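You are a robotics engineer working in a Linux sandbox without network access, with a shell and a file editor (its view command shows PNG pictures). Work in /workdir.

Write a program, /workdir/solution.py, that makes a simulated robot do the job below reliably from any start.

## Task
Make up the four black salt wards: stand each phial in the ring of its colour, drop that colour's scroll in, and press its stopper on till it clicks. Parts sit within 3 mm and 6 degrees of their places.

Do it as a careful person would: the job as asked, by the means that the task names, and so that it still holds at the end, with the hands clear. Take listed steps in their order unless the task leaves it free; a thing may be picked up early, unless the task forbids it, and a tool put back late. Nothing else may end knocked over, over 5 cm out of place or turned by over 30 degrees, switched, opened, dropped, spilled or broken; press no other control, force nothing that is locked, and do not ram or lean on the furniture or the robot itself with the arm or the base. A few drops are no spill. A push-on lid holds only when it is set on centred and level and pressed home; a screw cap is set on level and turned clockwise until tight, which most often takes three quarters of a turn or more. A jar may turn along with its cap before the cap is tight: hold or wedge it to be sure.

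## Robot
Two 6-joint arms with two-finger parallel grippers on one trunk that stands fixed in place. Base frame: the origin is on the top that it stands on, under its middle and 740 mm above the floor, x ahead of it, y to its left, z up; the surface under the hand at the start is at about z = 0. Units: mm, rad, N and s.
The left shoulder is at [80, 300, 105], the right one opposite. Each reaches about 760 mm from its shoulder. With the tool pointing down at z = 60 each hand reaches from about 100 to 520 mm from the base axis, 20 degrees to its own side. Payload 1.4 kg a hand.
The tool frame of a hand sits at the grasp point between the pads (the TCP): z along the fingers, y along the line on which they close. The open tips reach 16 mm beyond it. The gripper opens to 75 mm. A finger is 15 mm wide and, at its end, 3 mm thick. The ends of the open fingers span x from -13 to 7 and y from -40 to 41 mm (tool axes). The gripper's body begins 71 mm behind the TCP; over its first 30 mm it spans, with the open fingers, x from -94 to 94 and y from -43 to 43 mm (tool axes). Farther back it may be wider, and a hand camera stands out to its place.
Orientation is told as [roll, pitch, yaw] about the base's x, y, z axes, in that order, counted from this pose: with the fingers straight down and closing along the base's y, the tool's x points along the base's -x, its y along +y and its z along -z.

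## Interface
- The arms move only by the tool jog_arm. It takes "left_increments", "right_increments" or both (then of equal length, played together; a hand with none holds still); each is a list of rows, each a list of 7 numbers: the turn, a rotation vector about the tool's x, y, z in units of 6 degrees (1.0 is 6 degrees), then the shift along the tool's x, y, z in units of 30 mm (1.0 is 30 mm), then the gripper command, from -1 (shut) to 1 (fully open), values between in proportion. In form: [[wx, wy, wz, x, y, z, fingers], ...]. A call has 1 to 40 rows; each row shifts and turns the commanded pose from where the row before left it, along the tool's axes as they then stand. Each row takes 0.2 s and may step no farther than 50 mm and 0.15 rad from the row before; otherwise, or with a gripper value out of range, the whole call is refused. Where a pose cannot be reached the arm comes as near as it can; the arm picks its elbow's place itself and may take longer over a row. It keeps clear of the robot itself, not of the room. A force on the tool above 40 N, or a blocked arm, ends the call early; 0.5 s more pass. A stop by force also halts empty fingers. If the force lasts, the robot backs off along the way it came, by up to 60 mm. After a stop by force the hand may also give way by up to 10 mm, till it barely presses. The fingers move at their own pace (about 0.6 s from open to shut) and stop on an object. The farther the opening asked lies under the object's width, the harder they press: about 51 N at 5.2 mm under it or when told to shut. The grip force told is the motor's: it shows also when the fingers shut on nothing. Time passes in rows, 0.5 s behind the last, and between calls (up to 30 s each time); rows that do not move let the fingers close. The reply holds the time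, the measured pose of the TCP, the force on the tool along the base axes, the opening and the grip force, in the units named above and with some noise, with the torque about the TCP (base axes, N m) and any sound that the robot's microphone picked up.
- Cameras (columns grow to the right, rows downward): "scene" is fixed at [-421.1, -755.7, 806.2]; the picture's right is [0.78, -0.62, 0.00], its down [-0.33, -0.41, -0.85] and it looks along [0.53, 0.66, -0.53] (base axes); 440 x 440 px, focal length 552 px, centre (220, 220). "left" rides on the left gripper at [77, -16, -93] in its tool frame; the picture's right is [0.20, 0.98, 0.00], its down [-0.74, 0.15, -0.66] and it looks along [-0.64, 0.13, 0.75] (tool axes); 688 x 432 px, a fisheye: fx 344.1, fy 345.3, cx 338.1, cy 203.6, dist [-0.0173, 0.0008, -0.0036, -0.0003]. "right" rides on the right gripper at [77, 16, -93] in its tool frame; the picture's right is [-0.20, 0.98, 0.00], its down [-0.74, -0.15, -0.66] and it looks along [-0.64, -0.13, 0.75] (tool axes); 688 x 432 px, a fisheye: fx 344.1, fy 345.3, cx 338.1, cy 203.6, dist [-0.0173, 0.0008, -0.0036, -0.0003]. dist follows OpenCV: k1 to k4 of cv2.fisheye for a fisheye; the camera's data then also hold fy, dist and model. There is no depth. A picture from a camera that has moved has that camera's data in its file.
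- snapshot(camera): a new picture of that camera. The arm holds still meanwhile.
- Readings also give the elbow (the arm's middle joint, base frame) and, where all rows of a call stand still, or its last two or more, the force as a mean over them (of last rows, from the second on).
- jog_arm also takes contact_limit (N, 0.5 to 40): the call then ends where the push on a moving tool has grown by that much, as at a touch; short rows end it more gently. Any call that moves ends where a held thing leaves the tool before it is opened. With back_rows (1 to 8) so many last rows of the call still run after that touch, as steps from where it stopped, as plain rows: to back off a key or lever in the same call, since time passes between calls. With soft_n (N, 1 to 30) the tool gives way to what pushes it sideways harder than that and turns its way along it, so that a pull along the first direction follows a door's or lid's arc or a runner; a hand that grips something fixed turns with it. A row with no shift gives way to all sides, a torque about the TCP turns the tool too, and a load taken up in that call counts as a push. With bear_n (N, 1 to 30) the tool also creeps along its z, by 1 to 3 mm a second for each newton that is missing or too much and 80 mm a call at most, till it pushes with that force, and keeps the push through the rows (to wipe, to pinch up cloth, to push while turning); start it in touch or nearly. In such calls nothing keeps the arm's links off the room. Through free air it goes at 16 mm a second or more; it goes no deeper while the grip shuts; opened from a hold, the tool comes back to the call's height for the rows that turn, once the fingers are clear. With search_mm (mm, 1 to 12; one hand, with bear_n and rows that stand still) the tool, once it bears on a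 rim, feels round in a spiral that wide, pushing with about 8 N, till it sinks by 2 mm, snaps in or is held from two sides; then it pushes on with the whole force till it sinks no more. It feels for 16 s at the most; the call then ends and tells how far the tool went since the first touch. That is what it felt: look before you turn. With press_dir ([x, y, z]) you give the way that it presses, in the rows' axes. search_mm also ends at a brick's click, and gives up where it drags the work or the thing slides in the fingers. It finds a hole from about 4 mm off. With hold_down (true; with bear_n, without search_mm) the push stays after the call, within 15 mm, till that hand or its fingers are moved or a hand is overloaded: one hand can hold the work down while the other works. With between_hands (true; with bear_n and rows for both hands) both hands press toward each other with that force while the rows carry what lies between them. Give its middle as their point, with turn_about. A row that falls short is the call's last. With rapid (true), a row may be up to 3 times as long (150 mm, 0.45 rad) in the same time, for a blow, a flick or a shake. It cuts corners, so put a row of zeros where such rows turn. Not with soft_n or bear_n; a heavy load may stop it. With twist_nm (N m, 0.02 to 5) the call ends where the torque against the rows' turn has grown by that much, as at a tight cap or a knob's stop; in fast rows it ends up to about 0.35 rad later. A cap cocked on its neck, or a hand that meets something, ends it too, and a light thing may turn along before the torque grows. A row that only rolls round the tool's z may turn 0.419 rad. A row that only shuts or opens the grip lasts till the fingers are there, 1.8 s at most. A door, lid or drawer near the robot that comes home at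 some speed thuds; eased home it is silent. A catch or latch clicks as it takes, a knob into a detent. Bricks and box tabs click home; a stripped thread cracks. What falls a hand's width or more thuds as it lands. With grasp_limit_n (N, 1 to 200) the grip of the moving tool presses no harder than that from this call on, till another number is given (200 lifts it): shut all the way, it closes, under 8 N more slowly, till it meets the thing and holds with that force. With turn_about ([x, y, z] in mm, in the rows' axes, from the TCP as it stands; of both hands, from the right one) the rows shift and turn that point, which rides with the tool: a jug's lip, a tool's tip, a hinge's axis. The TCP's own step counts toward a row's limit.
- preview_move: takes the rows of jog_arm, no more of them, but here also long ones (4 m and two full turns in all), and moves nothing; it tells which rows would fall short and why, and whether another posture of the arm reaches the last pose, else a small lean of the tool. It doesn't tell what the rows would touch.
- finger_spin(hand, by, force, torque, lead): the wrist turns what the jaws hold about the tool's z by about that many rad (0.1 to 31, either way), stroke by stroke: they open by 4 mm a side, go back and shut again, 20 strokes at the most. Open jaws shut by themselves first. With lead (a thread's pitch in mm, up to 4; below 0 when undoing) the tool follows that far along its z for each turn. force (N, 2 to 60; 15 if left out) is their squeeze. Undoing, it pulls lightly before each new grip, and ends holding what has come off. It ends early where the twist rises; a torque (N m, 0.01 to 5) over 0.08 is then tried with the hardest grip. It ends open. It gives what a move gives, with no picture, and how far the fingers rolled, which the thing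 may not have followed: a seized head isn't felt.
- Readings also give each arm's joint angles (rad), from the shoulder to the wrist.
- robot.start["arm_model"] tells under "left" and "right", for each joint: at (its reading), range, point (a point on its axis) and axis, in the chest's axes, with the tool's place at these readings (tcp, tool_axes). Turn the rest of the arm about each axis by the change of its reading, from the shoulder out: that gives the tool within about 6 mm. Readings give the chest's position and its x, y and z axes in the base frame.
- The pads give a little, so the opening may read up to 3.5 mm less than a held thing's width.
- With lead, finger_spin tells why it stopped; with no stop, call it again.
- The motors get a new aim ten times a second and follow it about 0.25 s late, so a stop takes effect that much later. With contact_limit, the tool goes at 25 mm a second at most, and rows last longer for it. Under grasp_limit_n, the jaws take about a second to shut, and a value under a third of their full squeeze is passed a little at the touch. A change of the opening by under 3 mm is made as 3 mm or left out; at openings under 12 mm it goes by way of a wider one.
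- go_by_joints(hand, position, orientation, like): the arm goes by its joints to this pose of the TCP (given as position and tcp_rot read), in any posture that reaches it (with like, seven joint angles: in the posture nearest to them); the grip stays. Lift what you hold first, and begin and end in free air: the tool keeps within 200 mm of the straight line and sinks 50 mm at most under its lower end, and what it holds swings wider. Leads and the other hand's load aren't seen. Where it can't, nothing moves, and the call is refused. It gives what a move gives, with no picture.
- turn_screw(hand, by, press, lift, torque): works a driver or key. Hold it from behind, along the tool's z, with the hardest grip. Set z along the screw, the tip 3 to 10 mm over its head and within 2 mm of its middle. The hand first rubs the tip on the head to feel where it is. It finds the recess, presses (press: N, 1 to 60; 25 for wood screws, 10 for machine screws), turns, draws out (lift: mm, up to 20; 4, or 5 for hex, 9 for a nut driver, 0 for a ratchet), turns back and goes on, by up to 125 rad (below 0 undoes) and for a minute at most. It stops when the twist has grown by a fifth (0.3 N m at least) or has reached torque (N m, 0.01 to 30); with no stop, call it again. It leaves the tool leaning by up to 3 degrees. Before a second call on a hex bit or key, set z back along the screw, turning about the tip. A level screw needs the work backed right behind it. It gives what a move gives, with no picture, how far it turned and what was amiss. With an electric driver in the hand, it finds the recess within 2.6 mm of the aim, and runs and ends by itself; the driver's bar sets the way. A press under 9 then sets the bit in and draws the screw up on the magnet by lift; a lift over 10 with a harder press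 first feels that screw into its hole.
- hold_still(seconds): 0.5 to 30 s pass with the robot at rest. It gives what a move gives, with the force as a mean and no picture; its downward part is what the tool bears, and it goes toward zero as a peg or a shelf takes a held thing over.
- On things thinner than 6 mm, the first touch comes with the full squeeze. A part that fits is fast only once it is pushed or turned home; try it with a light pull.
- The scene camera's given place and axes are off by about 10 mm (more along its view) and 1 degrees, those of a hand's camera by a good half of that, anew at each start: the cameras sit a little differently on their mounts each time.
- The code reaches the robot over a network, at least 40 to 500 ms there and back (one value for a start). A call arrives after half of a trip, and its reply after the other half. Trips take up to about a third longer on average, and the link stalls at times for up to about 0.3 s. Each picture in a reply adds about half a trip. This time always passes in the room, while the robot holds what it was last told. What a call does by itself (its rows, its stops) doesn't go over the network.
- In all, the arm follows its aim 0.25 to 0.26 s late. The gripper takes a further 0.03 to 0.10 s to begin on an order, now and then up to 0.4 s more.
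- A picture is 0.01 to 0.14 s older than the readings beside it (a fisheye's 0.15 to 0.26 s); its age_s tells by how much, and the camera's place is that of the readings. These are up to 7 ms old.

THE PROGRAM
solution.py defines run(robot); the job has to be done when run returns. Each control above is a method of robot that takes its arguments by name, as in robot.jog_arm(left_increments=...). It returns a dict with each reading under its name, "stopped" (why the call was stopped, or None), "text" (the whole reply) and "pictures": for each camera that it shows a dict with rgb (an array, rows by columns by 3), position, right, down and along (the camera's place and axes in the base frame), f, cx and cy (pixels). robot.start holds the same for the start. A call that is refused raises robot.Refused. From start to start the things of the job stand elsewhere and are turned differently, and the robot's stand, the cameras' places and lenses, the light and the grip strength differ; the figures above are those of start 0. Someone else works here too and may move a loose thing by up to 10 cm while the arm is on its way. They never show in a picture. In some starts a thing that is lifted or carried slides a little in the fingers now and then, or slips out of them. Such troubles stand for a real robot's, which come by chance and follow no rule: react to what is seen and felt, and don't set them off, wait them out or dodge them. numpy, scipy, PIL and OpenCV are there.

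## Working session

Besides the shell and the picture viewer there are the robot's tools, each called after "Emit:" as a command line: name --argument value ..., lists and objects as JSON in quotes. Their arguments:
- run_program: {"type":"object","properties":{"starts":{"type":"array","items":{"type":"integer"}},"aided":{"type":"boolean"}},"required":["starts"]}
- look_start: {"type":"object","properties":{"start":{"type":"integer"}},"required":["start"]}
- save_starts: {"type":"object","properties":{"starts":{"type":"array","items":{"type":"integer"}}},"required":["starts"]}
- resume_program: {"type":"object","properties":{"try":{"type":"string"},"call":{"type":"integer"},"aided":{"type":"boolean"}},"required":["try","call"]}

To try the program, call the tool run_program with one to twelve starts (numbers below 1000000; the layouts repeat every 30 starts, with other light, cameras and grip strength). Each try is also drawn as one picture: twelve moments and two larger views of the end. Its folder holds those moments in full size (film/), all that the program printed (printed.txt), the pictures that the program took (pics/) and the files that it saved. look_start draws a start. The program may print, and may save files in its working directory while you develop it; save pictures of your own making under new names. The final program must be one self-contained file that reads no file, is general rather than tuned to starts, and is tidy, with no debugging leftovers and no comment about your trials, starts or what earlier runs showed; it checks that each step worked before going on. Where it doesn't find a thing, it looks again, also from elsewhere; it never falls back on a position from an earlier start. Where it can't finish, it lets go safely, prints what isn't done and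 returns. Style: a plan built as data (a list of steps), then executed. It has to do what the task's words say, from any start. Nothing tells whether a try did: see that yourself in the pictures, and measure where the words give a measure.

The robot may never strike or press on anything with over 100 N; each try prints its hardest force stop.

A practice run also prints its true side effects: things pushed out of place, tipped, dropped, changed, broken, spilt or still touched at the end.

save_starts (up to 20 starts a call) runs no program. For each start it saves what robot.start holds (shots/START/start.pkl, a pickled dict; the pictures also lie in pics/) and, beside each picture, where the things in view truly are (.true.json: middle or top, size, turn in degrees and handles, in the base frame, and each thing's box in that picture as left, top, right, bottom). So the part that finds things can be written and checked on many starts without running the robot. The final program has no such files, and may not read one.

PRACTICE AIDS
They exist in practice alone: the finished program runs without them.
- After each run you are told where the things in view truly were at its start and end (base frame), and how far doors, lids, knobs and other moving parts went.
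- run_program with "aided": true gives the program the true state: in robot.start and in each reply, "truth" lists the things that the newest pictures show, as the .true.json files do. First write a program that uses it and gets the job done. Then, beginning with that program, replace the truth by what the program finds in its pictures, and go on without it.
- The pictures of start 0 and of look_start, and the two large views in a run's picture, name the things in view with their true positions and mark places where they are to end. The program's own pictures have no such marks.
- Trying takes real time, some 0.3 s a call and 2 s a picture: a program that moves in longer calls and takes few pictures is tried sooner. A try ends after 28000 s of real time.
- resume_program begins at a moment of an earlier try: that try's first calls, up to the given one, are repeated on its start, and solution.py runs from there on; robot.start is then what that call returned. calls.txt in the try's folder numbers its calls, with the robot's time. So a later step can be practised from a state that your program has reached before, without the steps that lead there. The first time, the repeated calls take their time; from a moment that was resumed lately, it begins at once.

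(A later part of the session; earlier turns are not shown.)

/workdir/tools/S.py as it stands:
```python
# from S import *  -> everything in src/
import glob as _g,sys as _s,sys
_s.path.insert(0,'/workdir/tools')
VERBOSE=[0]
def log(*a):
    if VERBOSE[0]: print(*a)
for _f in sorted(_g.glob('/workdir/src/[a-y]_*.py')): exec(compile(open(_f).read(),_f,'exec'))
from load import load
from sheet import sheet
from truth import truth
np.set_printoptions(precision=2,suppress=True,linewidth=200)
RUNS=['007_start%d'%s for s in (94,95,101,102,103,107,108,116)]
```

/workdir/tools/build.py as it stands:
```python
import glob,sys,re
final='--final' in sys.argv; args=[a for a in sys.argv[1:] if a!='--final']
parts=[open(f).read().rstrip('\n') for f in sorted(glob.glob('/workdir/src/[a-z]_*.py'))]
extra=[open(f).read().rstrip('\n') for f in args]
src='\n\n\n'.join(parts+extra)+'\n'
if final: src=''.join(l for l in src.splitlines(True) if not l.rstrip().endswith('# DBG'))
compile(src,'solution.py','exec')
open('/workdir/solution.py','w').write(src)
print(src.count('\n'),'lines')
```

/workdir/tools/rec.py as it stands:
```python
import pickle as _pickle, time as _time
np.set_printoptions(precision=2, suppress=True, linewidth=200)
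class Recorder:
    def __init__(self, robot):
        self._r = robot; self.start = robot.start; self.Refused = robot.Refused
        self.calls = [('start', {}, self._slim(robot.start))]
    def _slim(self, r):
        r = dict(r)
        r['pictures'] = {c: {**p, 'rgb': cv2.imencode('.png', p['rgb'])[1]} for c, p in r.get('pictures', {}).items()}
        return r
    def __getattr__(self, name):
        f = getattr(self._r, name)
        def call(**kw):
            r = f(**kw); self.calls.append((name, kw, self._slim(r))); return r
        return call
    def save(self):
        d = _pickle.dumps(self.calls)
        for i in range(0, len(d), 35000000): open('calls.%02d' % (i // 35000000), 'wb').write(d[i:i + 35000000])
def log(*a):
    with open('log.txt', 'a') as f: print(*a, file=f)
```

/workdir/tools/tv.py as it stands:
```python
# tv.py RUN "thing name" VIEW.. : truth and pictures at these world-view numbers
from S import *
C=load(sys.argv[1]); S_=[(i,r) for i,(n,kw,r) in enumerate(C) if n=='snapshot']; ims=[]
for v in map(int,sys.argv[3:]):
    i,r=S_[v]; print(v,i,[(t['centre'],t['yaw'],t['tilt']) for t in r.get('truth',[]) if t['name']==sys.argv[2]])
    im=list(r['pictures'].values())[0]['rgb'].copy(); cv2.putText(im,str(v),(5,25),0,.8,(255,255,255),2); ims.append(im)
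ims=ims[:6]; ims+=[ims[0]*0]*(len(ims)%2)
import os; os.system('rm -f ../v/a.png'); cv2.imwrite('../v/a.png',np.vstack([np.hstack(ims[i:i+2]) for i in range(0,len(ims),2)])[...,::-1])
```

Emit:
run_program --starts '[63,81,68,82,60,74]' --aided true

```text
start 63: the program ran to its end; ended at 1627 s after 753 calls; force stops 0; side effects: none; picture: runs/022_start63/film.png
truly, at the start (base frame, mm): soapstone holder middle [368.0, 29.0, 16.0], turned -2.0 degrees; green phial middle [392.0, 431.0, 54.0], turned -90.0 degrees; green scroll middle [337.0, -164.0, 36.0], turned 81.0 degrees; yellow phial middle [260.0, 431.0, 54.0], turned -90.0 degrees; yellow scroll middle [296.0, -67.0, 18.0], turned -18.0 degrees; red phial middle [458.0, 341.0, 54.0], turned -90.0 degrees; blue phial middle [326.0, 341.0, 54.0], turned -90.0 degrees; blue scroll middle [307.0, -132.0, 36.0], turned -76.0 degrees; green stopper middle [456.0, -249.0, 12.0], turned 2.0 degrees; yellow stopper middle [448.0, -98.0, 30.0], turned -48.0 degrees; red stopper middle [359.0, -284.0, 12.0], turned -49.0 degrees; blue stopper middle [302.0, -224.0, 30.0], turned 25.0 degrees; phial board middle [360.0, 391.0, 9.0], turned -90.0 degrees; stopper board middle [360.0, -159.0, 9.0], turned -90.0 degrees; ward set leaflet middle [617.0, 116.0, 133.0], turned -90.0 degrees; purple t-shirt middle [190.0, -490.0, 26.0], its own corners (two of the hem, then the upper outer ends) [[102.0, -443.0, 2.0], [218.0, -561.0, 2.0], [237.0, -539.0, 16.0], [168.0, -416.0, 1.0]], the middle of its top edge [297.0, -554.0, 8.0], 20% lying open
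truly, at the end (base frame, mm): soapstone holder middle [368.0, 29.0, 16.0], turned -2.0 degrees; green phial middle [288.0, 33.0, 60.0], turned -131.0 degrees; green scroll middle [286.0, 34.0, 80.0], turned 143.0 degrees; yellow phial middle [341.0, 31.0, 60.0], turned 14.0 degrees; yellow scroll middle [341.0, 29.0, 80.0], turned -13.0 degrees; red phial middle [394.0, 28.0, 60.0], turned 30.0 degrees; red scroll middle [395.0, 27.0, 80.0], turned -164.0 degrees; blue phial middle [111.0, 177.0, 13.0], turned 180.0 degrees; blue scroll middle [307.0, -132.0, 36.0], turned -76.0 degrees; green stopper middle [288.0, 33.0, 113.0], turned -30.0 degrees; yellow stopper middle [341.0, 31.0, 113.0], turned -30.0 degrees; red stopper middle [394.0, 28.0, 113.0], turned -2.0 degrees; blue stopper middle [302.0, -224.0, 30.0], turned 25.0 degrees; stopper board middle [360.0, -159.0, 9.0], turned -90.0 degrees; phial board middle [360.0, 391.0, 9.0], turned -90.0 degrees; purple t-shirt middle [190.0, -490.0, 26.0], its own corners (two of the hem, then the upper outer ends) [[102.0, -443.0, 2.0], [218.0, -561.0, 2.0], [237.0, -539.0, 16.0], [168.0, -416.0, 1.0]], the middle of its top edge [297.0, -554.0, 8.0], 20% lying open
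setback: test drop
setback: test drop
setback: the green phial is not where it was
setback: test drop
setback: the right arm stopped short: out of reach
setback: the right arm stopped short: out of reach
setback: the left arm stopped short: out of reach
setback: test drop
setback: the yellow phial won't go into the ring
setback: the yellow phial has shifted
setback: the yellow phial has shifted
setback: test drop
setback: test drop
setback: test drop
setback: the green stopper has shifted
setback: the green stopper has shifted
setback: the green stopper is not where it was
setback: the right arm stopped short: out of reach
setback: the left arm stopped short: out of reach
setback: the right arm stopped short: out of reach
setback: the left arm stopped short: out of reach
setback: the yellow phial is not where it was
not done: stand the blue phial
not done: drop the blue scroll
not done: press the blue stopper

start 81: the program ran to its end; ended at 122 s after 57 calls; force stops 0; side effects: wd phial red is still touched; picture: runs/022_start81/film.png
truly, at the start (base frame, mm): soapstone holder middle [358.0, -145.0, 16.0], turned 177.0 degrees; green phial middle [385.0, 244.0, 54.0], turned -89.0 degrees; green scroll middle [472.0, -245.0, 18.0], turned 10.0 degrees; yellow phial middle [253.0, 243.0, 54.0], turned -89.0 degrees; yellow scroll middle [381.0, -445.0, 18.0], turned -64.0 degrees; red phial middle [452.0, 155.0, 54.0], turned -89.0 degrees; red scroll middle [240.0, -271.0, 18.0], turned 49.0 degrees; blue phial middle [320.0, 153.0, 54.0], turned -89.0 degrees; blue scroll middle [403.0, -400.0, 36.0], turned 3.0 degrees; green stopper middle [454.0, -285.0, 30.0], turned 91.0 degrees; yellow stopper middle [310.0, -413.0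, 30.0], turned 19.0 degrees; red stopper middle [491.0, -466.0, 12.0], turned -146.0 degrees; blue stopper middle [263.0, -360.0, 30.0], turned 8.0 degrees; stopper board middle [360.0, -359.0, 9.0], turned -90.0 degrees; phial board middle [354.0, 204.0, 9.0], turned -89.0 degrees; ward set leaflet middle [627.0, -84.0, 133.0], turned -89.0 degrees
truly, at the end (base frame, mm): soapstone holder middle [358.0, -145.0, 16.0], turned 177.0 degrees; green phial middle [385.0, 244.0, 54.0], turned -89.0 degrees; green scroll middle [472.0, -245.0, 18.0], turned 10.0 degrees; yellow scroll middle [381.0, -445.0, 18.0], turned -64.0 degrees; red phial middle [453.0, 156.0, 92.0], turned -89.0 degrees; red scroll middle [240.0, -271.0, 18.0], turned 49.0 degrees; blue phial middle [320.0, 154.0, 54.0], turned -89.0 degrees; blue scroll middle [403.0, -400.0, 36.0], turned 3.0 degrees; green stopper middle [454.0, -285.0, 30.0], turned 91.0 degrees; yellow stopper middle [310.0, -413.0, 30.0], turned 19.0 degrees; red stopper middle [491.0, -466.0, 12.0], turned -146.0 degrees; blue stopper middle [263.0, -360.0, 30.0], turned 8.0 degrees; phial board middle [354.0, 204.0, 9.0], turned -89.0 degrees; ward set leaflet middle [627.0, -84.0, 133.0], turned -89.0 degrees; stopper board middle [360.0, -359.0, 9.0], turned -90.0 degrees; purple t-shirt middle [190.0, -690.0, 26.0], its own corners (two of the hem, then the upper outer ends) [[102.0, -643.0, 2.0], [218.0, -761.0, 2.0], [237.0, -739.0, 16.0], [168.0, -616.0, 1.0]], the middle of its top edge [297.0, -754.0, 8.0], 20% lying open
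Traceback (most recent call last):
  File "solution.py", line 2045, in run
    try: main(robot)  # DBG
         ~~~~^^^^^^^
  File "solution.py", line 2054, in main
    persist(robot, job, step)
    ~~~~~~~^^^^^^^^^^^^^^^^^^
  File "solution.py", line 2033, in persist
    trouble = attempt(robot, job.carry_out, step)
  File "solution.py", line 2016, in attempt
    task(*arguments)
    ~~~~^^^^^^^^^^^^
  File "solution.py", line 1968, in carry_out
    getattr(self, step.action)(arm, self.insert(arm))
                                    ~~~~~~~~~~~^^^^^
  File "solution.py", line 1901, in insert
    pose, fit, arm.sounds = self.approach(arm), FITS[arm.load.kind], ""
                            ~~~~~~~~~~~~~^^^^^
  File "solution.py", line 2099, in _drop_approach
    path = self.planner.route(arm, arm.joints_for(shifted(pose, (FITS[key[0]].entry + 30) * UP)[None])[0])
  File "solution.py", line 1656, in route
    room_at_ends = self.clearances(arm, ends, width, load=arm.load)
  File "solution.py", line 1526, in clearances
    return np.minimum((np.min(room, 0) - radii).min(-1), self.own_room(arm, q, width, parked))
                                                         ~~~~~~~~~~~~~^^^^^^^^^^^^^^^^^^^^^^^
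  File "solution.py", line 1513, in own_room
    bulk = cKDTree(np.vstack([centres[sizes > 15], centres[0]])).query(middles, distance_upper_bound=160)[0] - 50
           ~~~~~~~~~~~~~~~~~~~~~~~~~~~~~~~~~~~~~~~~~~~~~~~~~~~~~~~~~~~^^^^^^^^^^^^^^^^^^^^^^^^^^^^^^^^^^^
  File "scipy/spatial/_ckdtree.pyx", line 794, in scipy.spatial._ckdtree.cKDTree.query
ValueError: 'x' must be finite, check for nan or inf values

start 68: the program ran to its end; ended at 935 s after 467 calls; force stops 0; side effects: none; picture: runs/022_start68/film.png
truly, at the start (base frame, mm): soapstone holder middle [438.0, 117.0, 16.0], turned -77.0 degrees; green phial middle [378.0, 439.0, 54.0], turned -87.0 degrees; green scroll middle [439.0, -133.0, 36.0], turned 63.0 degrees; yellow phial middle [246.0, 432.0, 54.0], turned -87.0 degrees; yellow scroll middle [495.0, -245.0, 18.0], turned 159.0 degrees; red phial middle [449.0, 353.0, 54.0], turned -87.0 degrees; red scroll middle [291.0, -100.0, 36.0], turned -133.0 degrees; blue phial middle [317.0, 346.0, 54.0], turned -87.0 degrees; blue scroll middle [320.0, -43.0, 18.0], turned -95.0 degrees; green stopper middle [419.0, -264.0, 12.0], turned -173.0 degrees; yellow stopper middle [444.0, -38.0, 12.0], turned 124.0 degrees; red stopper middle [449.0, -218.0, 30.0], turned -111.0 degrees; blue stopper middle [177.0, -201.0, 12.0], turned -109.0 degrees; phial board middle [348.0, 398.0, 9.0], turned -87.0 degrees; stopper board middle [360.0, -159.0, 9.0], turned -90.0 degrees; purple t-shirt middle [190.0, -490.0, 26.0], its own corners (two of the hem, then the upper outer ends) [[102.0, -443.0, 2.0], [218.0, -561.0, 2.0], [237.0, -539.0, 16.0], [168.0, -416.0, 1.0]], the middle of its top edge [297.0, -554.0, 8.0],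 20% lying open
truly, at the end (base frame, mm): soapstone holder middle [438.0, 117.0, 16.0], turned -77.0 degrees; green phial middle [419.0, 196.0, 60.0], turned -118.0 degrees; green scroll middle [419.0, 196.0, 80.0], turned 99.0 degrees; yellow phial middle [432.0, 143.0, 60.0], turned -171.0 degrees; yellow scroll middle [430.0, 143.0, 80.0], turned -123.0 degrees; red phial middle [444.0, 91.0, 60.0], turned -123.0 degrees; red scroll middle [446.0, 90.0, 80.0], turned -98.0 degrees; blue phial middle [456.0, 38.0, 60.0], turned -147.0 degrees; blue scroll middle [456.0, 36.0, 80.0], turned -84.0 degrees; green stopper middle [419.0, 196.0, 113.0], turned -156.0 degrees; yellow stopper middle [404.0, 122.0, 44.0], turned -27.0 degrees; red stopper middle [444.0, 91.0, 113.0], turned -87.0 degrees; blue stopper middle [456.0, 38.0, 113.0], turned 173.0 degrees; stopper board middle [360.0, -159.0, 9.0], turned -90.0 degrees; phial board middle [348.0, 398.0, 9.0], turned -87.0 degrees; purple t-shirt middle [190.0, -490.0, 26.0], its own corners (two of the hem, then the upper outer ends) [[102.0, -443.0, 2.0], [218.0, -561.0, 2.0], [237.0, -539.0, 16.0], [168.0, -416.0, 1.0]], the middle of its top edge [297.0, -554.0, 8.0], 20% lying open
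setback: test drop
setback: test drop
setback: test drop
setback: the yellow stopper is nowhere to be seen
setback: the yellow stopper is nowhere to be seen
not done: press the yellow stopper

start 82: the program ran to its end; ended at 1415 s after 697 calls; force stops 0; side effects: none; picture: runs/022_start82/film.png
truly, at the start (base frame, mm): soapstone holder middle [352.0, 85.0, 16.0], turned 77.0 degrees; green phial middle [386.0, 450.0, 54.0], turned -91.0 degrees; green scroll middle [398.0, -62.0, 18.0], turned 67.0 degrees; yellow phial middle [254.0, 452.0, 54.0], turned -91.0 degrees; yellow scroll middle [357.0, -103.0, 36.0], turned -146.0 degrees; red phial middle [451.0, 359.0, 54.0], turned -91.0 degrees; red scroll middle [192.0, -82.0, 18.0], turned 77.0 degrees; blue phial middle [319.0, 361.0, 54.0], turned -91.0 degrees; blue scroll middle [455.0, -275.0, 18.0], turned 114.0 degrees; green stopper middle [333.0, -281.0, 12.0], turned 85.0 degrees; yellow stopper middle [380.0, -146.0, 30.0], turned -113.0 degrees; red stopper middle [471.0, -127.0, 30.0], turned -116.0 degrees; phial board middle [354.0, 410.0, 9.0], turned -91.0 degrees; stopper board middle [360.0, -159.0, 9.0], turned -90.0 degrees; ward set leaflet middle [630.0, 131.0, 133.0], turned -89.0 degrees; purple t-shirt middle [190.0, -490.0, 26.0], its own corners (two of the hem, then the upper outer ends) [[102.0, -443.0, 2.0], [218.0, -561.0, 2.0], [237.0, -539.0, 16.0], [168.0, -416.0, 1.0]], the middle of its top edge [297.0, -554.0, 8.0], 20% lying open
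truly, at the end (base frame, mm): soapstone holder middle [352.0, 85.0, 16.0], turned 77.0 degrees; green phial middle [334.0, 6.0, 60.0], turned -163.0 degrees; green scroll middle [338.0, 30.0, 50.0], turned 82.0 degrees; yellow phial middle [345.0, 59.0, 60.0], turned 39.0 degrees; yellow scroll middle [345.0, 59.0, 80.0], turned 126.0 degrees; red phial middle [358.0, 112.0, 60.0], turned -135.0 degrees; red scroll middle [357.0, 112.0, 80.0], turned 109.0 degrees; blue phial middle [370.0, 164.0, 60.0], turned -115.0 degrees; blue scroll middle [370.0, 163.0, 80.0], turned 168.0 degrees; green stopper middle [333.0, -281.0, 12.0], turned 85.0 degrees; yellow stopper middle [345.0, 59.0, 113.0], turned -90.0 degrees; red stopper middle [358.0, 112.0, 113.0], turned -14.0 degrees; blue stopper middle [344.0, 147.0, 46.0], turned 157.0 degrees; stopper board middle [360.0, -159.0, 9.0], turned -90.0 degrees; purple t-shirt middle [190.0, -490.0, 26.0], its own corners (two of the hem, then the upper outer ends) [[102.0, -443.0, 2.0], [218.0, -561.0, 2.0], [237.0, -539.0, 16.0], [168.0, -416.0, 1.0]], the middle of its top edge [297.0, -554.0, 8.0], 20% lying open; phial board middle [353.0, 410.0, 9.0], turned -91.0 degrees
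setback: test drop
setback: test drop
setback: test drop
setback: the yellow phial is not where it was
setback: the yellow phial won't go into the ring
setback: test drop
setback: test drop
setback: the green scroll is nowhere to be seen
setback: test drop
setback: test drop
setback: test drop
setback: no grasp brings the blue stopper to its place
setback: no grasp brings the blue stopper to its place
setback: no grasp brings the blue stopper to its place
setback: the green scroll is nowhere to be seen
setback: no grasp brings the blue stopper to its place
setback: no grasp brings the blue stopper to its place
setback: no grasp brings the blue stopper to its place
setback: no grasp brings the blue stopper to its place
not done: drop the green scroll
not done: press the green stopper
not done: press the blue stopper

start 60: the program ran to its end; ended at 898 s after 505 calls; force stops 0; side effects: none; picture: runs/022_start60/film.png
truly, at the start (base frame, mm): soapstone holder middle [338.0, 138.0, 16.0], turned -5.0 degrees; green phial middle [381.0, 440.0, 54.0], turned -92.0 degrees; green scroll middle [445.0, -171.0, 36.0], turned 102.0 degrees; yellow phial middle [249.0, 444.0, 54.0], turned -92.0 degrees; yellow scroll middle [410.0, -274.0, 18.0], turned 116.0 degrees; red phial middle [444.0, 348.0, 54.0], turned -92.0 degrees; red scroll middle [188.0, -72.0, 18.0], turned 101.0 degrees; blue phial middle [312.0, 352.0, 54.0], turned -92.0 degrees; blue scroll middle [341.0, -46.0, 18.0], turned -17.0 degrees; green stopper middle [519.0, -170.0, 13.0], turned -74.0 degrees; yellow stopper middle [449.0, -113.0, 30.0], turned 59.0 degrees; red stopper middle [342.0, -232.0, 30.0], turned -147.0 degrees; blue stopper middle [183.0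, -178.0, 12.0], turned 97.0 degrees; phial board middle [348.0, 401.0, 9.0], turned -92.0 degrees; stopper board middle [360.0, -159.0, 9.0], turned -90.0 degrees; ward set leaflet middle [612.0, 151.0, 133.0], turned -91.0 degrees
truly, at the end (base frame, mm): soapstone holder middle [338.0, 138.0, 16.0], turned -5.0 degrees; green phial middle [257.0, 145.0, 60.0], turned -154.0 degrees; green scroll middle [257.0, 143.0, 80.0], turned 179.0 degrees; yellow phial middle [311.0, 141.0, 60.0], turned -158.0 degrees; yellow scroll middle [312.0, 140.0, 80.0], turned -161.0 degrees; red phial middle [365.0, 136.0, 60.0], turned -135.0 degrees; red scroll middle [365.0, 136.0, 80.0], turned 167.0 degrees; blue phial middle [419.0, 131.0, 60.0], turned -127.0 degrees; blue scroll middle [417.0, 131.0, 80.0], turned 12.0 degrees; green stopper middle [257.0, 145.0, 113.0], turned 70.0 degrees; yellow stopper middle [311.0, 141.0, 113.0], turned 77.0 degrees; red stopper middle [365.0, 136.0, 113.0], turned 141.0 degrees; blue stopper middle [419.0, 131.0, 113.0], turned 118.0 degrees; stopper board middle [360.0, -159.0, 9.0], turned -90.0 degrees; phial board middle [348.0, 401.0, 9.0], turned -92.0 degrees; purple t-shirt middle [190.0, -490.0, 26.0], its own corners (two of the hem, then the upper outer ends) [[102.0, -443.0, 2.0], [218.0, -561.0, 2.0], [237.0, -539.0, 16.0], [168.0, -416.0, 1.0]], the middle of its top edge [297.0, -554.0, 8.0], 20% lying open
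setback: test drop
setback: test drop
setback: test drop
setback: test drop
setback: the right arm stopped short: out of reach
setback: test drop
setback: the green stopper has shifted
setback: test drop
setback: the green stopper does not show in the hand
setback: test drop

start 74: the program ran to its end; ended at 1447 s after 581 calls; force stops 0; side effects: none; picture: runs/022_start74/film.png
truly, at the start (base frame, mm): soapstone holder middle [369.0, 148.0, 16.0], turned -16.0 degrees; green phial middle [382.0, 442.0, 54.0], turned -98.0 degrees; green scroll middle [493.0, -59.0, 18.0], turned 176.0 degrees; yellow phial middle [251.0, 460.0, 54.0], turned -98.0 degrees; yellow scroll middle [381.0, -78.0, 8.0], turned 179.0 degrees; red phial middle [436.0, 344.0, 54.0], turned -98.0 degrees; red scroll middle [160.0, -85.0, 18.0], turned -99.0 degrees; blue phial middle [305.0, 362.0, 54.0], turned -98.0 degrees; blue scroll middle [415.0, -280.0, 18.0], turned 30.0 degrees; green stopper middle [316.0, -151.0, 30.0], turned -29.0 degrees; yellow stopper middle [356.0, -38.0, 12.0], turned 107.0 degrees; red stopper middle [494.0, -162.0, 30.0], turned 24.0 degrees; blue stopper middle [222.0, -183.0, 30.0], turned -59.0 degrees; phial board middle [345.0, 407.0, 9.0], turned -98.0 degrees; stopper board middle [350.0, -175.0, 9.0], turned -91.0 degrees; ward set leaflet middle [617.0, 116.0, 133.0], turned -90.0 degrees
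truly, at the end (base frame, mm): soapstone holder middle [369.0, 148.0, 16.0], turned -16.0 degrees; green phial middle [291.0, 170.0, 60.0], turned -174.0 degrees; green scroll middle [290.0, 171.0, 80.0], turned 172.0 degrees; yellow phial middle [343.0, 156.0, 60.0], turned 158.0 degrees; yellow scroll middle [213.0, 225.0, 8.0], turned -119.0 degrees; red phial middle [395.0, 141.0, 60.0], turned -28.0 degrees; red scroll middle [394.0, 142.0, 80.0], turned -22.0 degrees; blue phial middle [501.0, 147.0, 13.0], turned 3.0 degrees; blue scroll middle [415.0, -280.0, 18.0], turned 30.0 degrees; green stopper middle [291.0, 170.0, 113.0], turned 35.0 degrees; yellow stopper middle [356.0, -38.0, 12.0], turned 107.0 degrees; red stopper middle [395.0, 141.0, 113.0], turned 54.0 degrees; blue stopper middle [222.0, -183.0, 30.0], turned -59.0 degrees; stopper board middle [350.0, -175.0, 9.0], turned -91.0 degrees; phial board middle [345.0, 407.0, 9.0], turned -98.0 degrees; purple t-shirt middle [190.0, -490.0, 26.0], its own corners (two of the hem, then the upper outer ends) [[102.0, -443.0, 2.0], [218.0, -561.0, 2.0], [237.0, -539.0, 16.0], [168.0, -416.0, 1.0]], the middle of its top edge [297.0, -554.0, 8.0], 20% lying open
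setback: test drop
setback: test drop
setback: test drop
setback: no grasp brings the blue phial to its place
setback: no grasp brings the blue phial to its place
setback: no grasp brings the blue phial to its place
setback: test drop
setback: test drop
setback: test drop
setback: the yellow scroll is not where it was
setback: the yellow scroll is not where it was
setback: the yellow scroll is not where it was
setback: test drop
setback: test drop
setback: no grasp brings the blue phial to its place
setback: no grasp brings the blue phial to its place
setback: no grasp brings the blue phial to its place
setback: no grasp brings the blue phial to its place
setback: no grasp brings the yellow scroll to its place
setback: no grasp brings the yellow scroll to its place
setback: no grasp brings the yellow scroll to its place
setback: no grasp brings the yellow scroll to its place
not done: stand the blue phial
not done: drop the blue scroll
not done: drop the yellow scroll
not done: press the blue stopper
not done: press the yellow stopper
```

```bash
cd /workdir && python3 tools/build.py tools/rec.py && grep -n "DROPPED\|SETBACK\|^stand\|^drop\|^press\|found\| hop \|TEXT\|entering" runs/022_start63/log.txt | sed -n 33,175p | cut -c1-210
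```

```text
2087 lines
41:stand red 49
42:   hop red phial left lean 20 cost 0.0 direct 0.0 to [397.5  29.   59.8   0.    0.    1. ]
51:DROPPED ('phial', 'red') [514.31 237.47 129.1   -0.15   0.17   0.97]
52:  SETBACK test drop
53:stand red 63
60:   found red phial 0.81 [487.37 217.09  50.     0.     0.     1.  ]
61:   hop red phial left lean 20 cost 0.0 direct 0.0 to [397.5  28.8  59.8   0.    0.    1. ]
64:   found red phial 0.66 [486.55 216.79  50.     0.     0.     1.  ]
80:   entering (0, 0) [-1.4 -0.8 -9.4] 1.3
85:stand green 87
86:   hop green phial left lean 20 cost 0.0 direct 0.0 to [288.7  33.7  60.2   0.    0.    1. ]
95:DROPPED ('phial', 'green') [462.63 262.51 111.21  -0.16   0.16   0.97]
96:  SETBACK test drop
97:stand green 101
113:   found green phial 0.6 [515.89 239.72  35.61   0.82  -0.3    0.49]
114:   hop green phial left lean 90 cost 25.4 direct inf to [200.  156.   12.6   1.    0.    0. ]
118:  SETBACK the green phial is not where it was
127:stand green 120
134:   found green phial 0.76 [516.35 238.81  38.33   0.64  -0.53   0.56]
135:   hop green phial left lean 80 cost 20.7 direct 20.7 to [289.3  33.2  60.3   0.    0.    1. ]
138:   found green phial 0.78 [515.88 242.17  38.33   0.82  -0.14   0.56]
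179:   entering (0, 0) [ 3.5  0.9 -1.2] 4.2
190:   entering (0, 0) [ 2.5 -0.3 -1.1] 4.8
195:   entering (1.2, 0) [ 2.2  0.3 -1.5] 4.1
200:   entering (-1.2, 0) [ 1.7 -0.4 -5.8] 0.4
204:stand blue 179
205:   hop blue phial left lean 20 cost 0.0 direct 0.0 to [451.5  26.6  59.9   0.    0.    1. ]
214:DROPPED ('phial', 'blue') [496.66 108.98 132.24  -0.15  -0.03   0.99]
215:  SETBACK test drop
216:stand blue 193
245:   found blue phial 0.61 [111.68 177.76  12.6    0.17   0.98   0.  ]
246:   hop blue phial right lean 135 cost 36.6 direct inf to [200.  156.   12.6   0.5   0.9   0. ]
249:   found blue phial 0.69 [112.58 178.79  12.6   -0.     1.     0.  ]
251:   TEXT ["right hand out of reach, approached as far as the arm can: row 2 (row 2: the arm would meet the robot's body; short by 10.0 mm and 0.0 rad)"]
252:  SETBACK the right arm stopped short: out of reach
263:stand blue 219
264:   hop blue phial right lean 135 cost 38.0 direct inf to [200.  156.   12.6   0.5   0.9   0. ]
268:   found blue phial 0.71 [113.17 178.73  12.6   -0.     1.     0.  ]
270:   TEXT ["right hand out of reach, approached as far as the arm can: row 2 (row 2: the arm would meet the robot's body; short by 4.0 mm and 0.0 rad)"]
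271:  SETBACK the right arm stopped short: out of reach
272:stand blue 225
273:   hop blue phial left lean -115 cost 40.0 direct inf to [200.  156.   12.6   0.5   0.9   0. ]
277:   found blue phial 0.7 [112.88 178.31  12.6   -0.     1.     0.  ]
279:   TEXT ["left hand out of reach, approached as far as the arm can: row 1 (row 1: the arm would meet the robot's body; short by 10.0 mm and 0.017 rad)"]
280:  SETBACK the left arm stopped short: out of reach
289:stand yellow 237
290:   hop yellow phial left lean 20 cost 0.1 direct 0.1 to [343.7  31.   60.1   0.    0.    1. ]
299:DROPPED ('phial', 'yellow') [403.63 127.78 120.34  -0.06   0.11   0.99]
300:  SETBACK test drop
301:stand yellow 251
309:   found yellow phial 0.75 [473.66 103.03  12.6    0.77  -0.64   0.  ]
310:   hop yellow phial left lean 130 cost 25.5 direct inf to [200.   81.   12.6  -0.5  -0.9   0. ]
313:   found yellow phial 0.77 [473.68 102.96  12.6    0.77  -0.64   0.  ]
333:   found yellow phial 0.72 [196.25  83.61  12.6   -0.5   -0.87   0.  ]
334:   hop yellow phial left lean 75 cost 15.7 direct 15.7 to [343.7  31.   60.1   0.    0.    1. ]
337:   found yellow phial 0.75 [197.46  82.62  12.6   -0.5   -0.87   0.  ]
372:   entering (0, 0) [ 0.6 -1.6 -1.1] 4.4
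377:   entering (0, 0) [ 0.5 -1.4 -1.2] 3.1
388:   entering (1.2, 0) [ 4.7  0.  -0.8] 1.9
399:   entering (-1.2, 0) [ 2.8 -1.2 -0.7] 1.6
410:   entering (0, 1) [ 0.8 -1.4 -1.6] 1.7
416:   entering (0, -1) [ 3.3 -0.1 -1.1] 1.5
424:   entering (2.4, 0) [ 2.  -1.3 -1. ] 2.3
433:   entering (-2.4, 0) [ 1.9 -0.2 -1.3] 5.3
447:   found yellow phial 0.72 [ 261.79 -176.92   68.      0.      0.      1.  ]
448:  SETBACK the yellow phial won't go into the ring
459:stand yellow 381
460:   hop yellow phial right lean 20 cost 0.1 direct 0.1 to [343.7  31.   60.1   0.    0.    1. ]
464:   found yellow phial 0.6 [ 269.87 -171.7    54.      0.      0.      1.  ]
466:  SETBACK the yellow phial has shifted
467:stand yellow 384
468:   hop yellow phial left lean 25 cost 0.2 direct 0.2 to [343.7  31.   60.    0.    0.    1. ]
472:   found yellow phial 0.83 [ 261.29 -176.55   68.      0.      0.      1.  ]
474:  SETBACK the yellow phial has shifted
483:drop red 394
484:   hop red scroll left lean 20 cost 0.0 direct 0.0 to [397.3  28.6 114.    0.    0.    1. ]
493:DROPPED ('scroll', 'red') [328.89 -81.62 120.59   0.04   0.22   0.97]
494:  SETBACK test drop
495:drop red 409
504:   found red scroll 0.85 [339.38 -56.95   7.7   -0.17   0.98   0.  ]
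505:   hop red scroll left lean -70 cost 20.8 direct 23.6 to [200.  -39.    7.7  -0.5   0.9  -0. ]
506:   hop red scroll right lean -60 cost 21.3 direct 22.9 to [245.  171.    7.7  -0.5  -0.9  -0. ]
510:   found red scroll 0.88 [339.34 -56.76   7.7   -0.17   0.98   0.  ]
527:   found red scroll 0.89 [199.94 -39.1    7.7   -0.5    0.87   0.  ]
528:   hop red scroll right lean 75 cost 13.9 direct 13.9 to [397.2  28.7 114.    0.    0.    1. ]
529:   hop red scroll right lean 80 cost 15.8 direct 15.8 to [397.2  28.7 114.    0.    0.    1. ]
533:   found red scroll 0.91 [199.68 -39.19   7.7   -0.5    0.87   0.  ]
571:   entering (0, 0) [ 1.   1.1 -8. ] 0.6
575:drop green 473
576:   hop green scroll right lean 20 cost 0.0 direct 0.0 to [289.4  33.  114.    0.    0.    1. ]
585:DROPPED ('scroll', 'green') [371.84 -28.51 143.32  -0.21   0.03   0.98]
586:   TEXT ['heard: thud']
587:  SETBACK test drop
588:drop green 487
596:   found green scroll 0.78 [376.87 -28.75  18.05   0.     0.     1.  ]
597:   hop green scroll left lean 20 cost 0.3 direct 0.3 to [289.2  33.2 114.    0.    0.    1. ]
617:   entering (0, 0) [ -0.2  -0.6 -10.2] 1.5
622:press red 511
623:   hop red stopper right lean 20 cost 0.0 direct 0.0 to [397.1  29.2 116.    0.    0.    1. ]
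641:   entering (0, 0) [ 0.4  0.3 -6.4] 2.2
645:   TEXT ['heard: snap']
650:press green 535
651:   hop green stopper right lean 20 cost 0.9 direct 0.9 to [289.5  33.3 116.    0.    0.    1. ]
660:DROPPED ('stopper', 'green') [428.18 -87.61 100.87   0.08  -0.24   0.97]
661:  SETBACK test drop
662:press green 550
672:   found green stopper 0.79 [318.05 -59.1   14.49   0.57   0.68   0.45]
673:   hop green stopper right lean 55 cost 5.2 direct 5.2 to [289.8  33.5 116.    0.    0.    1. ]
676:   found green stopper 0.68 [316.94 -58.63  14.49   0.3    0.84   0.45]
678:  SETBACK the green stopper has shifted
689:press green 565
690:   hop green stopper left lean -35 cost 15.1 direct 15.1 to [289.8  33.5 116.    0.    0.    1. ]
694:   found green stopper 0.58 [315.57 -59.68  13.2   -0.5   -0.87   0.  ]
696:  SETBACK the green stopper has shifted
697:press green 569
698:   hop green stopper left lean 125 cost 30.9 direct inf to [ 395.  -174.    31.2    0.5   -0.9   -0. ]
701:  SETBACK the green stopper is not where it was
724:stand blue 584
725:   hop blue phial right lean 135 cost 40.8 direct inf to [200.  156.   12.6   0.5   0.9   0. ]
729:   found blue phial 0.73 [113.23 178.94  12.6    0.     1.     0.  ]
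731:   TEXT ["right hand out of reach, approached as far as the arm can: row 2 (row 2: the arm would meet the robot's body; short by 5.0 mm and 0.0 rad)"]
732:  SETBACK the right arm stopped short: out of reach
733:stand blue 590
734:   hop blue phial left lean -115 cost 42.6 direct inf to [200.  156.   12.6   0.5   0.9   0. ]
738:   found blue phial 0.69 [114.86 177.58  12.6   -0.     1.     0.  ]
740:   TEXT ["left hand out of reach, approached as far as the arm can: row 2 (row 2: the arm would meet the robot's body; short by 4.0 mm and 0.0 rad)"]
741:  SETBACK the left arm stopped short: out of reach
752:stand blue 601
753:   hop blue phial right lean 135 cost 43.2 direct inf to [200.  156.   12.6   0.5   0.9   0. ]
757:   found blue phial 0.74 [113.9  178.85  12.6   -0.     1.     0.  ]
759:   TEXT ["right hand out of reach, approached as far as the arm can: row 2 (row 2: the arm would meet the robot's body; short by 5.0 mm and 0.0 rad)"]
760:  SETBACK the right arm stopped short: out of reach
761:stand blue 607
762:   hop blue phial left lean -115 cost 45.2 direct inf to [200.  156.   12.6   0.5   0.9  -0. ]
766:   found blue phial 0.74 [113.84 179.03  12.6   -0.     1.     0.  ]
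768:   TEXT ["left hand out of reach, approached as far as the arm can: row 1 (row 1: the arm would meet the robot's body; short by 10.0 mm and 0.017 rad)"]
769:  SETBACK the left arm stopped short: out of reach
782:stand yellow 619
783:   hop yellow phial right lean 20 cost 0.5 direct 0.5 to [343.9  31.6  60.1   0.    0.    1. ]
787:  SETBACK the yellow phial is not where it was
788:stand yellow 622
799:   found yellow phial 0.71 [ 261.8  -175.93   68.      0.      0.      1.  ]
800:   hop yellow phial right lean 20 cost 0.5 direct 0.5 to [343.8  31.7  60.1   0.    0.    1. ]
```

```bash
cd /workdir && sed -n 459,474p runs/022_start63/log.txt | cut -c1-160; sed -n 672,701p runs/022_start63/log.txt | grep -v route| cut -c1-130; echo; grep -n "DROPPED\|SETBACK" runs/022_start68/log.txt runs/022_start82/log.txt runs/022_start74/log.txt runs/022_start60/log.txt| grep -v "test drop" | cut -c6-160
```

```text
stand yellow 381
   hop yellow phial right lean 20 cost 0.1 direct 0.1 to [343.7  31.   60.1   0.    0.    1. ]
   route room 45.0 rows 18
   route room 25.9 rows 16
   view 106 rst:1 gri:1 gst:2 bst:2 yst:2 yri:3 rsc:4 gsc:2 bsc:1 ysc:1 gph:3 [-0.02 -0.02 -0.   -0.05 -0.02  0.01]
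   found yellow phial 0.6 [ 269.87 -171.7    54.      0.      0.      1.  ]
   grasp shift [  8.2   4.8 -13.5] at [ 268.1 -173.4   86. ] [ 269.69 -172.06   54.39    0.01    0.      1.  ]
  SETBACK the yellow phial has shifted
stand yellow 384
   hop yellow phial left lean 25 cost 0.2 direct 0.2 to [343.7  31.   60.    0.    0.    1. ]
   route room 37.8 rows 17
   route room 28.1 rows 27
   view 107 yst:2 gsc:1 bsc:1 yph:106 [-0.01  0.02 -0.01 -0.08 -0.08 -0.07]
   found yellow phial 0.83 [ 261.29 -176.55   68.      0.      0.      1.  ]
   grasp shift [-8.9 -4.4 14. ] at [ 259.6 -173.8   99.7] [ 261.08 -176.37   68.38   -0.      0.      1.  ]
  SETBACK the yellow phial has shifted
   found green stopper 0.79 [318.05 -59.1   14.49   0.57   0.68   0.45]
   hop green stopper right lean 55 cost 5.2 direct 5.2 to [289.8  33.5 116.    0.    0.    1. ]
   view 149 rri:1 gri:1 bri:3 yst:3 bsc:3 ysc:11 rph:2 gsc:1 [-0.03  0.05  0.03 -0.01 -0.04 -0.08]
   found green stopper 0.68 [316.94 -58.63  14.49   0.3    0.84   0.45]
   grasp shift [-2.4  3.7 -0.1] at [316.  -55.5  24.6] [317.36 -57.52  14.62   0.21   0.8    0.46]
  SETBACK the green stopper has shifted
   view 150 rri:1 gri:1 bri:2 yst:2 yri:2 rph:2 gph:1 rsc:3 rst:1 [-0.03  0.   -0.   -0.01 -0.06  0.  ]
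   view 151 rri:1 gri:1 bri:4 yst:1 yri:3 rph:1 gph:1 rsc:3 rst:1 gst:9 [-0.02  0.01  0.02  0.03 -0.01  0.02]
   view 152 rri:1 gri:1 bri:1 bst:1 yst:2 bsc:3 ysc:10 rph:1 yph:2 rsc:2 rst:3 [ 0.07 -0.01 -0.01  0.04  0.03 -0.07]
   votes green phial 0.57 0.93 0
   votes green scroll 0.22 0.69 0.12
   votes green scroll 0.58 0.9 0.3
   votes green scroll 0.2 0.69 0.11
press green 565
   hop green stopper left lean -35 cost 15.1 direct 15.1 to [289.8  33.5 116.    0.    0.    1. ]
   view 153 gri:2 bst:2 yst:3 yri:3 bsc:2 ysc:11 rph:4 gph:4 yph:2 [-0.02  0.04 -0.01 -0.05  0.09 -0.09]
   found green stopper 0.58 [315.57 -59.68  13.2   -0.5   -0.87   0.  ]
   grasp shift [ -2.6 -15.  -16. ] at [314.8 -67.4   7.9] [317.17 -58.96  13.54  -0.34  -0.93   0.01]
  SETBACK the green stopper has shifted
press green 569
   hop green stopper left lean 125 cost 30.9 direct inf to [ 395.  -174.    31.2    0.5   -0.9   -0. ]
   view 154 rri:1 gri:2 bst:1 yri:4 bsc:2 ysc:10 rph:3 gph:6 yph:6 rsc:11 [ 0.06 -0.01 -0.   -0.02  0.08  0.06]
  SETBACK the green stopper is not where it was

022_start68/log.txt:82:DROPPED ('phial', 'green') [463.63 307.33 113.72  -0.17   0.1    0.98]
022_start68/log.txt:250:DROPPED ('scroll', 'yellow') [548.29  23.15 147.19  -0.07  -0.05   1.  ]
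022_start68/log.txt:391:DROPPED ('stopper', 'yellow') [439.05 106.66 181.7    0.01   0.2    0.98]
022_start68/log.txt:572:  SETBACK the yellow stopper is nowhere to be seen
022_start68/log.txt:788:  SETBACK the yellow stopper is nowhere to be seen
022_start82/log.txt:51:DROPPED ('phial', 'red') [453.39 259.74 120.05  -0.1   -0.17   0.98]
022_start82/log.txt:122:DROPPED ('phial', 'blue') [372.4  220.18 109.89   0.     0.06   1.  ]
022_start82/log.txt:186:DROPPED ('phial', 'yellow') [299.56  59.79 117.42   0.08   0.12   0.99]
022_start82/log.txt:200:  SETBACK the yellow phial is not where it was
022_start82/log.txt:319:  SETBACK the yellow phial won't go into the ring
022_start82/log.txt:360:DROPPED ('scroll', 'red') [256.22 -42.57 115.73   0.11   0.17   0.98]
022_start82/log.txt:406:DROPPED ('scroll', 'green') [342.4   44.21 167.69  -0.02  -0.15   0.99]
022_start82/log.txt:646:  SETBACK the green scroll is nowhere to be seen
022_start82/log.txt:689:DROPPED ('scroll', 'yellow') [360.84 -13.55 171.95  -0.05   0.22   0.98]
022_start82/log.txt:755:DROPPED ('stopper', 'red') [471.15 -38.72 100.91  -0.07   0.06   1.  ]
022_start82/log.txt:808:DROPPED ('stopper', 'blue') [361.52 161.65 168.6   -0.04   0.06   1.  ]
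022_start82/log.txt:820:  SETBACK no grasp brings the blue stopper to its place
022_start82/log.txt:850:  SETBACK no grasp brings the blue stopper to its place
022_start82/log.txt:861:  SETBACK no grasp brings the blue stopper to its place
022_start82/log.txt:1126:  SETBACK the green scroll is nowhere to be seen
022_start82/log.txt:1137:  SETBACK no grasp brings the blue stopper to its place
022_start82/log.txt:1148:  SETBACK no grasp brings the blue stopper to its place
022_start82/log.txt:1178:  SETBACK no grasp brings the blue stopper to its place
022_start82/log.txt:1189:  SETBACK no grasp brings the blue stopper to its place
022_start74/log.txt:50:DROPPED ('phial', 'red') [421.83 105.34 121.14  -0.08   0.15   0.99]
022_start74/log.txt:108:DROPPED ('phial', 'green') [399.86 246.52 114.93  -0.1    0.19   0.98]
022_start74/log.txt:200:DROPPED ('phial', 'blue') [450.18 187.   125.43  -0.06   0.08   1.  ]
022_start74/log.txt:219:  SETBACK no grasp brings the blue phial to its place
022_start74/log.txt:239:  SETBACK no grasp brings the blue phial to its place
022_start74/log.txt:252:  SETBACK no grasp brings the blue phial to its place
022_start74/log.txt:271:DROPPED ('phial', 'yellow') [344.68 363.24 103.99  -0.07   0.06   1.  ]
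022_start74/log.txt:318:DROPPED ('scroll', 'red') [369.42  66.33 132.81  -0.     0.03   1.  ]
022_start74/log.txt:363:DROPPED ('scroll', 'green') [447.94  41.64 148.78  -0.09   0.01   1.  ]
022_start74/log.txt:434:  SETBACK the yellow scroll is not where it was
022_start74/log.txt:455:  SETBACK the yellow scroll is not where it was
022_start74/log.txt:486:  SETBACK the yellow scroll is not where it was
022_start74/log.txt:509:DROPPED ('scroll', 'yellow') [301.29 171.15 170.42   0.21   0.12   0.97]
022_start74/log.txt:568:DROPPED ('stopper', 'green') [333.72 -23.63 137.95   0.1    0.14   0.99]
022_start74/log.txt:626:  SETBACK no grasp brings the blue phial to its place
022_start74/log.txt:638:  SETBACK no grasp brings the blue phial to its place
022_start74/log.txt:662:  SETBACK no grasp brings the blue phial to its place
022_start74/log.txt:674:  SETBACK no grasp brings the blue phial to its place
022_start74/log.txt:696:  SETBACK no grasp brings the yellow scroll to its place
022_start74/log.txt:708:  SETBACK no grasp brings the yellow scroll to its place
022_start74/log.txt:730:  SETBACK no grasp brings the yellow scroll to its place
022_start74/log.txt:741:  SETBACK no grasp brings the yellow scroll to its place
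022_start60/log.txt:51:DROPPED ('phial', 'red') [414.21 198.2  103.58   0.05   0.17   0.98]
022_start60/log.txt:95:DROPPED ('phial', 'green') [290.02 169.01 110.3   -0.    -0.     1.  ]
022_start60/log.txt:175:DROPPED ('scroll', 'red') [335.77 -24.54 116.56  -0.13   0.15   0.98]
022_start60/log.txt:266:DROPPED ('scroll', 'yellow') [403.32  55.42 150.69  -0.07   0.06   1.  ]
022_start60/log.txt:281:  SETBACK the right arm stopped short: out of reach
022_start60/log.txt:330:DROPPED ('stopper', 'red') [454.34  30.98 176.62  -0.19   0.03   0.98]
022_start60/log.txt:417:  SETBACK the green stopper has shifted
022_start60/log.txt:429:DROPPED ('stopper', 'green') [411.12  75.6  152.95   0.27   0.13   0.95]
022_start60/log.txt:465:  SETBACK the green stopper does not show in the hand
022_start60/log.txt:494:DROPPED ('stopper', 'blue') [440.77 125.34 201.95  -0.08   0.01   1.  ]
```

```bash
cd /workdir && grep -n "found yellow scroll" runs/022_start74/log.txt | head -3; sed -n 427,509p runs/022_start74/log.txt | grep -v "route\|votes\|locate" | cut -c1-150; cd tools; python3 tv.py 022_start74 "yellow scroll" $(sed -n 427,509p ../runs/022_start74/log.txt | grep -B1 "SETBACK" | grep view | awk '{print $2}')
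```

```text
39:   found yellow scroll 0.85 [382.45 -78.42   7.7    0.     1.     0.  ]
405:   found yellow scroll 0.86 [382.44 -78.9    7.7    0.     1.     0.  ]
428:   found yellow scroll 0.83 [202.56 232.45   7.7    0.5    0.87   0.  ]
   found yellow scroll 0.83 [202.56 232.45   7.7    0.5    0.87   0.  ]
   hop yellow scroll left lean 70 cost 13.4 direct 13.4 to [345.5 156.5 114.    0.    0.    1. ]
   hop yellow scroll left lean 65 cost 13.1 direct 13.1 to [345.5 156.5 114.    0.    0.    1. ]
   view 107 gri:2 yst:3 gph:2 yph:1 gsc:1 ysc:1 [-0.06 -0.    0.   -0.03 -0.04 -0.  ]
  SETBACK the yellow scroll is not where it was
drop yellow 374
   view 108 rst:2 bsc:1 [-0.04 -0.    0.01  0.03  0.04  0.01]
   view 109  [0. 0. 0. 0. 0. 0.]
   view 110  [0. 0. 0. 0. 0. 0.]
   view 111 yst:3 gsc:3 [ 0.07  0.03  0.01 -0.02  0.05 -0.09]
   found yellow scroll 0.83 [201.54 230.23   7.7    0.5    0.87   0.  ]
   hop yellow scroll left lean 70 cost 13.4 direct 13.4 to [345.6 156.5 114.    0.    0.    1. ]
   hop yellow scroll left lean 60 cost 15.6 direct 15.6 to [345.6 156.5 114.    0.    0.    1. ]
   view 112 gri:2 gph:2 ysc:2 [-0.02  0.02  0.   -0.06  0.02  0.06]
  SETBACK the yellow scroll is not where it was
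   view 113 gst:3 gri:1 yst:1 gph:2 yph:1 rsc:4 [-0.04 -0.03 -0.01  0.05  0.01 -0.01]
   view 114 rri:1 gri:1 bri:2 yst:2 yri:2 rph:1 gph:2 yph:1 rsc:9 [ 0.    0.   -0.    0.03  0.    0.05]
   view 115 rri:1 gri:1 bri:3 yri:1 rph:2 gph:1 yph:1 [ 0.04 -0.01  0.01  0.02  0.   -0.04]
drop yellow 393
   view 116 rst:2 bsc:1 [-0.03  0.01  0.   -0.    0.05  0.01]
   view 117  [0. 0. 0. 0. 0. 0.]
   view 118  [0. 0. 0. 0. 0. 0.]
   view 119 gst:1 yst:3 gsc:3 [-0.01 -0.03 -0.01  0.   -0.06  0.03]
   found yellow scroll 0.79 [204.29 235.37   7.7    0.5    0.87   0.  ]
   hop yellow scroll left lean 70 cost 16.0 direct 16.0 to [345.6 156.6 114.    0.    0.    1. ]
   hop yellow scroll left lean 65 cost 15.6 direct 15.6 to [345.6 156.6 114.    0.    0.    1. ]
   view 120 gri:2 yst:3 gph:1 yph:1 gsc:1 ysc:1 [-0.01  0.01  0.02  0.   -0.01 -0.05]
  SETBACK the yellow scroll is not where it was
drop yellow 406
   view 121 rri:1 gri:1 bri:3 yri:1 rph:3 gph:3 yph:4 rsc:17 gsc:7 [ 0.02  0.03  0.01 -0.05 -0.01 -0.  ]
   view 122 rst:1 bsc:2 [ 0.01  0.02  0.02  0.05 -0.03  0.03]
   found yellow scroll 0.85 [201.99 231.92   7.7    0.5    0.87   0.  ]
   hop yellow scroll left lean 70 cost 16.0 direct 16.0 to [345.6 156.6 114.    0.    0.    1. ]
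   hop yellow scroll left lean 75 cost 17.7 direct 17.7 to [345.6 156.6 114.    0.    0.    1. ]
   view 123 gri:2 gph:2 ysc:2 [ 0.04  0.01 -0.01 -0.07  0.01  0.02]
   found yellow scroll 0.88 [201.03 229.91   7.7    0.5    0.87   0.  ]
   grasp shift [-0.4 -1.2  0.8] at [209.6 244.   20.2] [201.03 229.96   8.42   0.52   0.86  -0.  ]
   at grasp [-0.5 -0.1  0.3]
   gripped 14.6 9.8 [-0.3 -0.4  0.3]
   load (0, 0, 0) 0.88 0.95 [ 0.7 -0.1 -0.1] 1.1
   view 124 gri:2 gph:2 [ 0.04  0.01 -0.01 -0.03 -0.04  0.02]
DROPPED ('scroll', 'yellow') [301.29 171.15 170.42   0.21   0.12   0.97]
107 372 [([199.0, 230.0, 8.0], -31.0, 90)]
112 385 [([199.0, 230.0, 8.0], -31.0, 90)]
120 404 [([199.0, 230.0, 8.0], -31.0, 90)]
```

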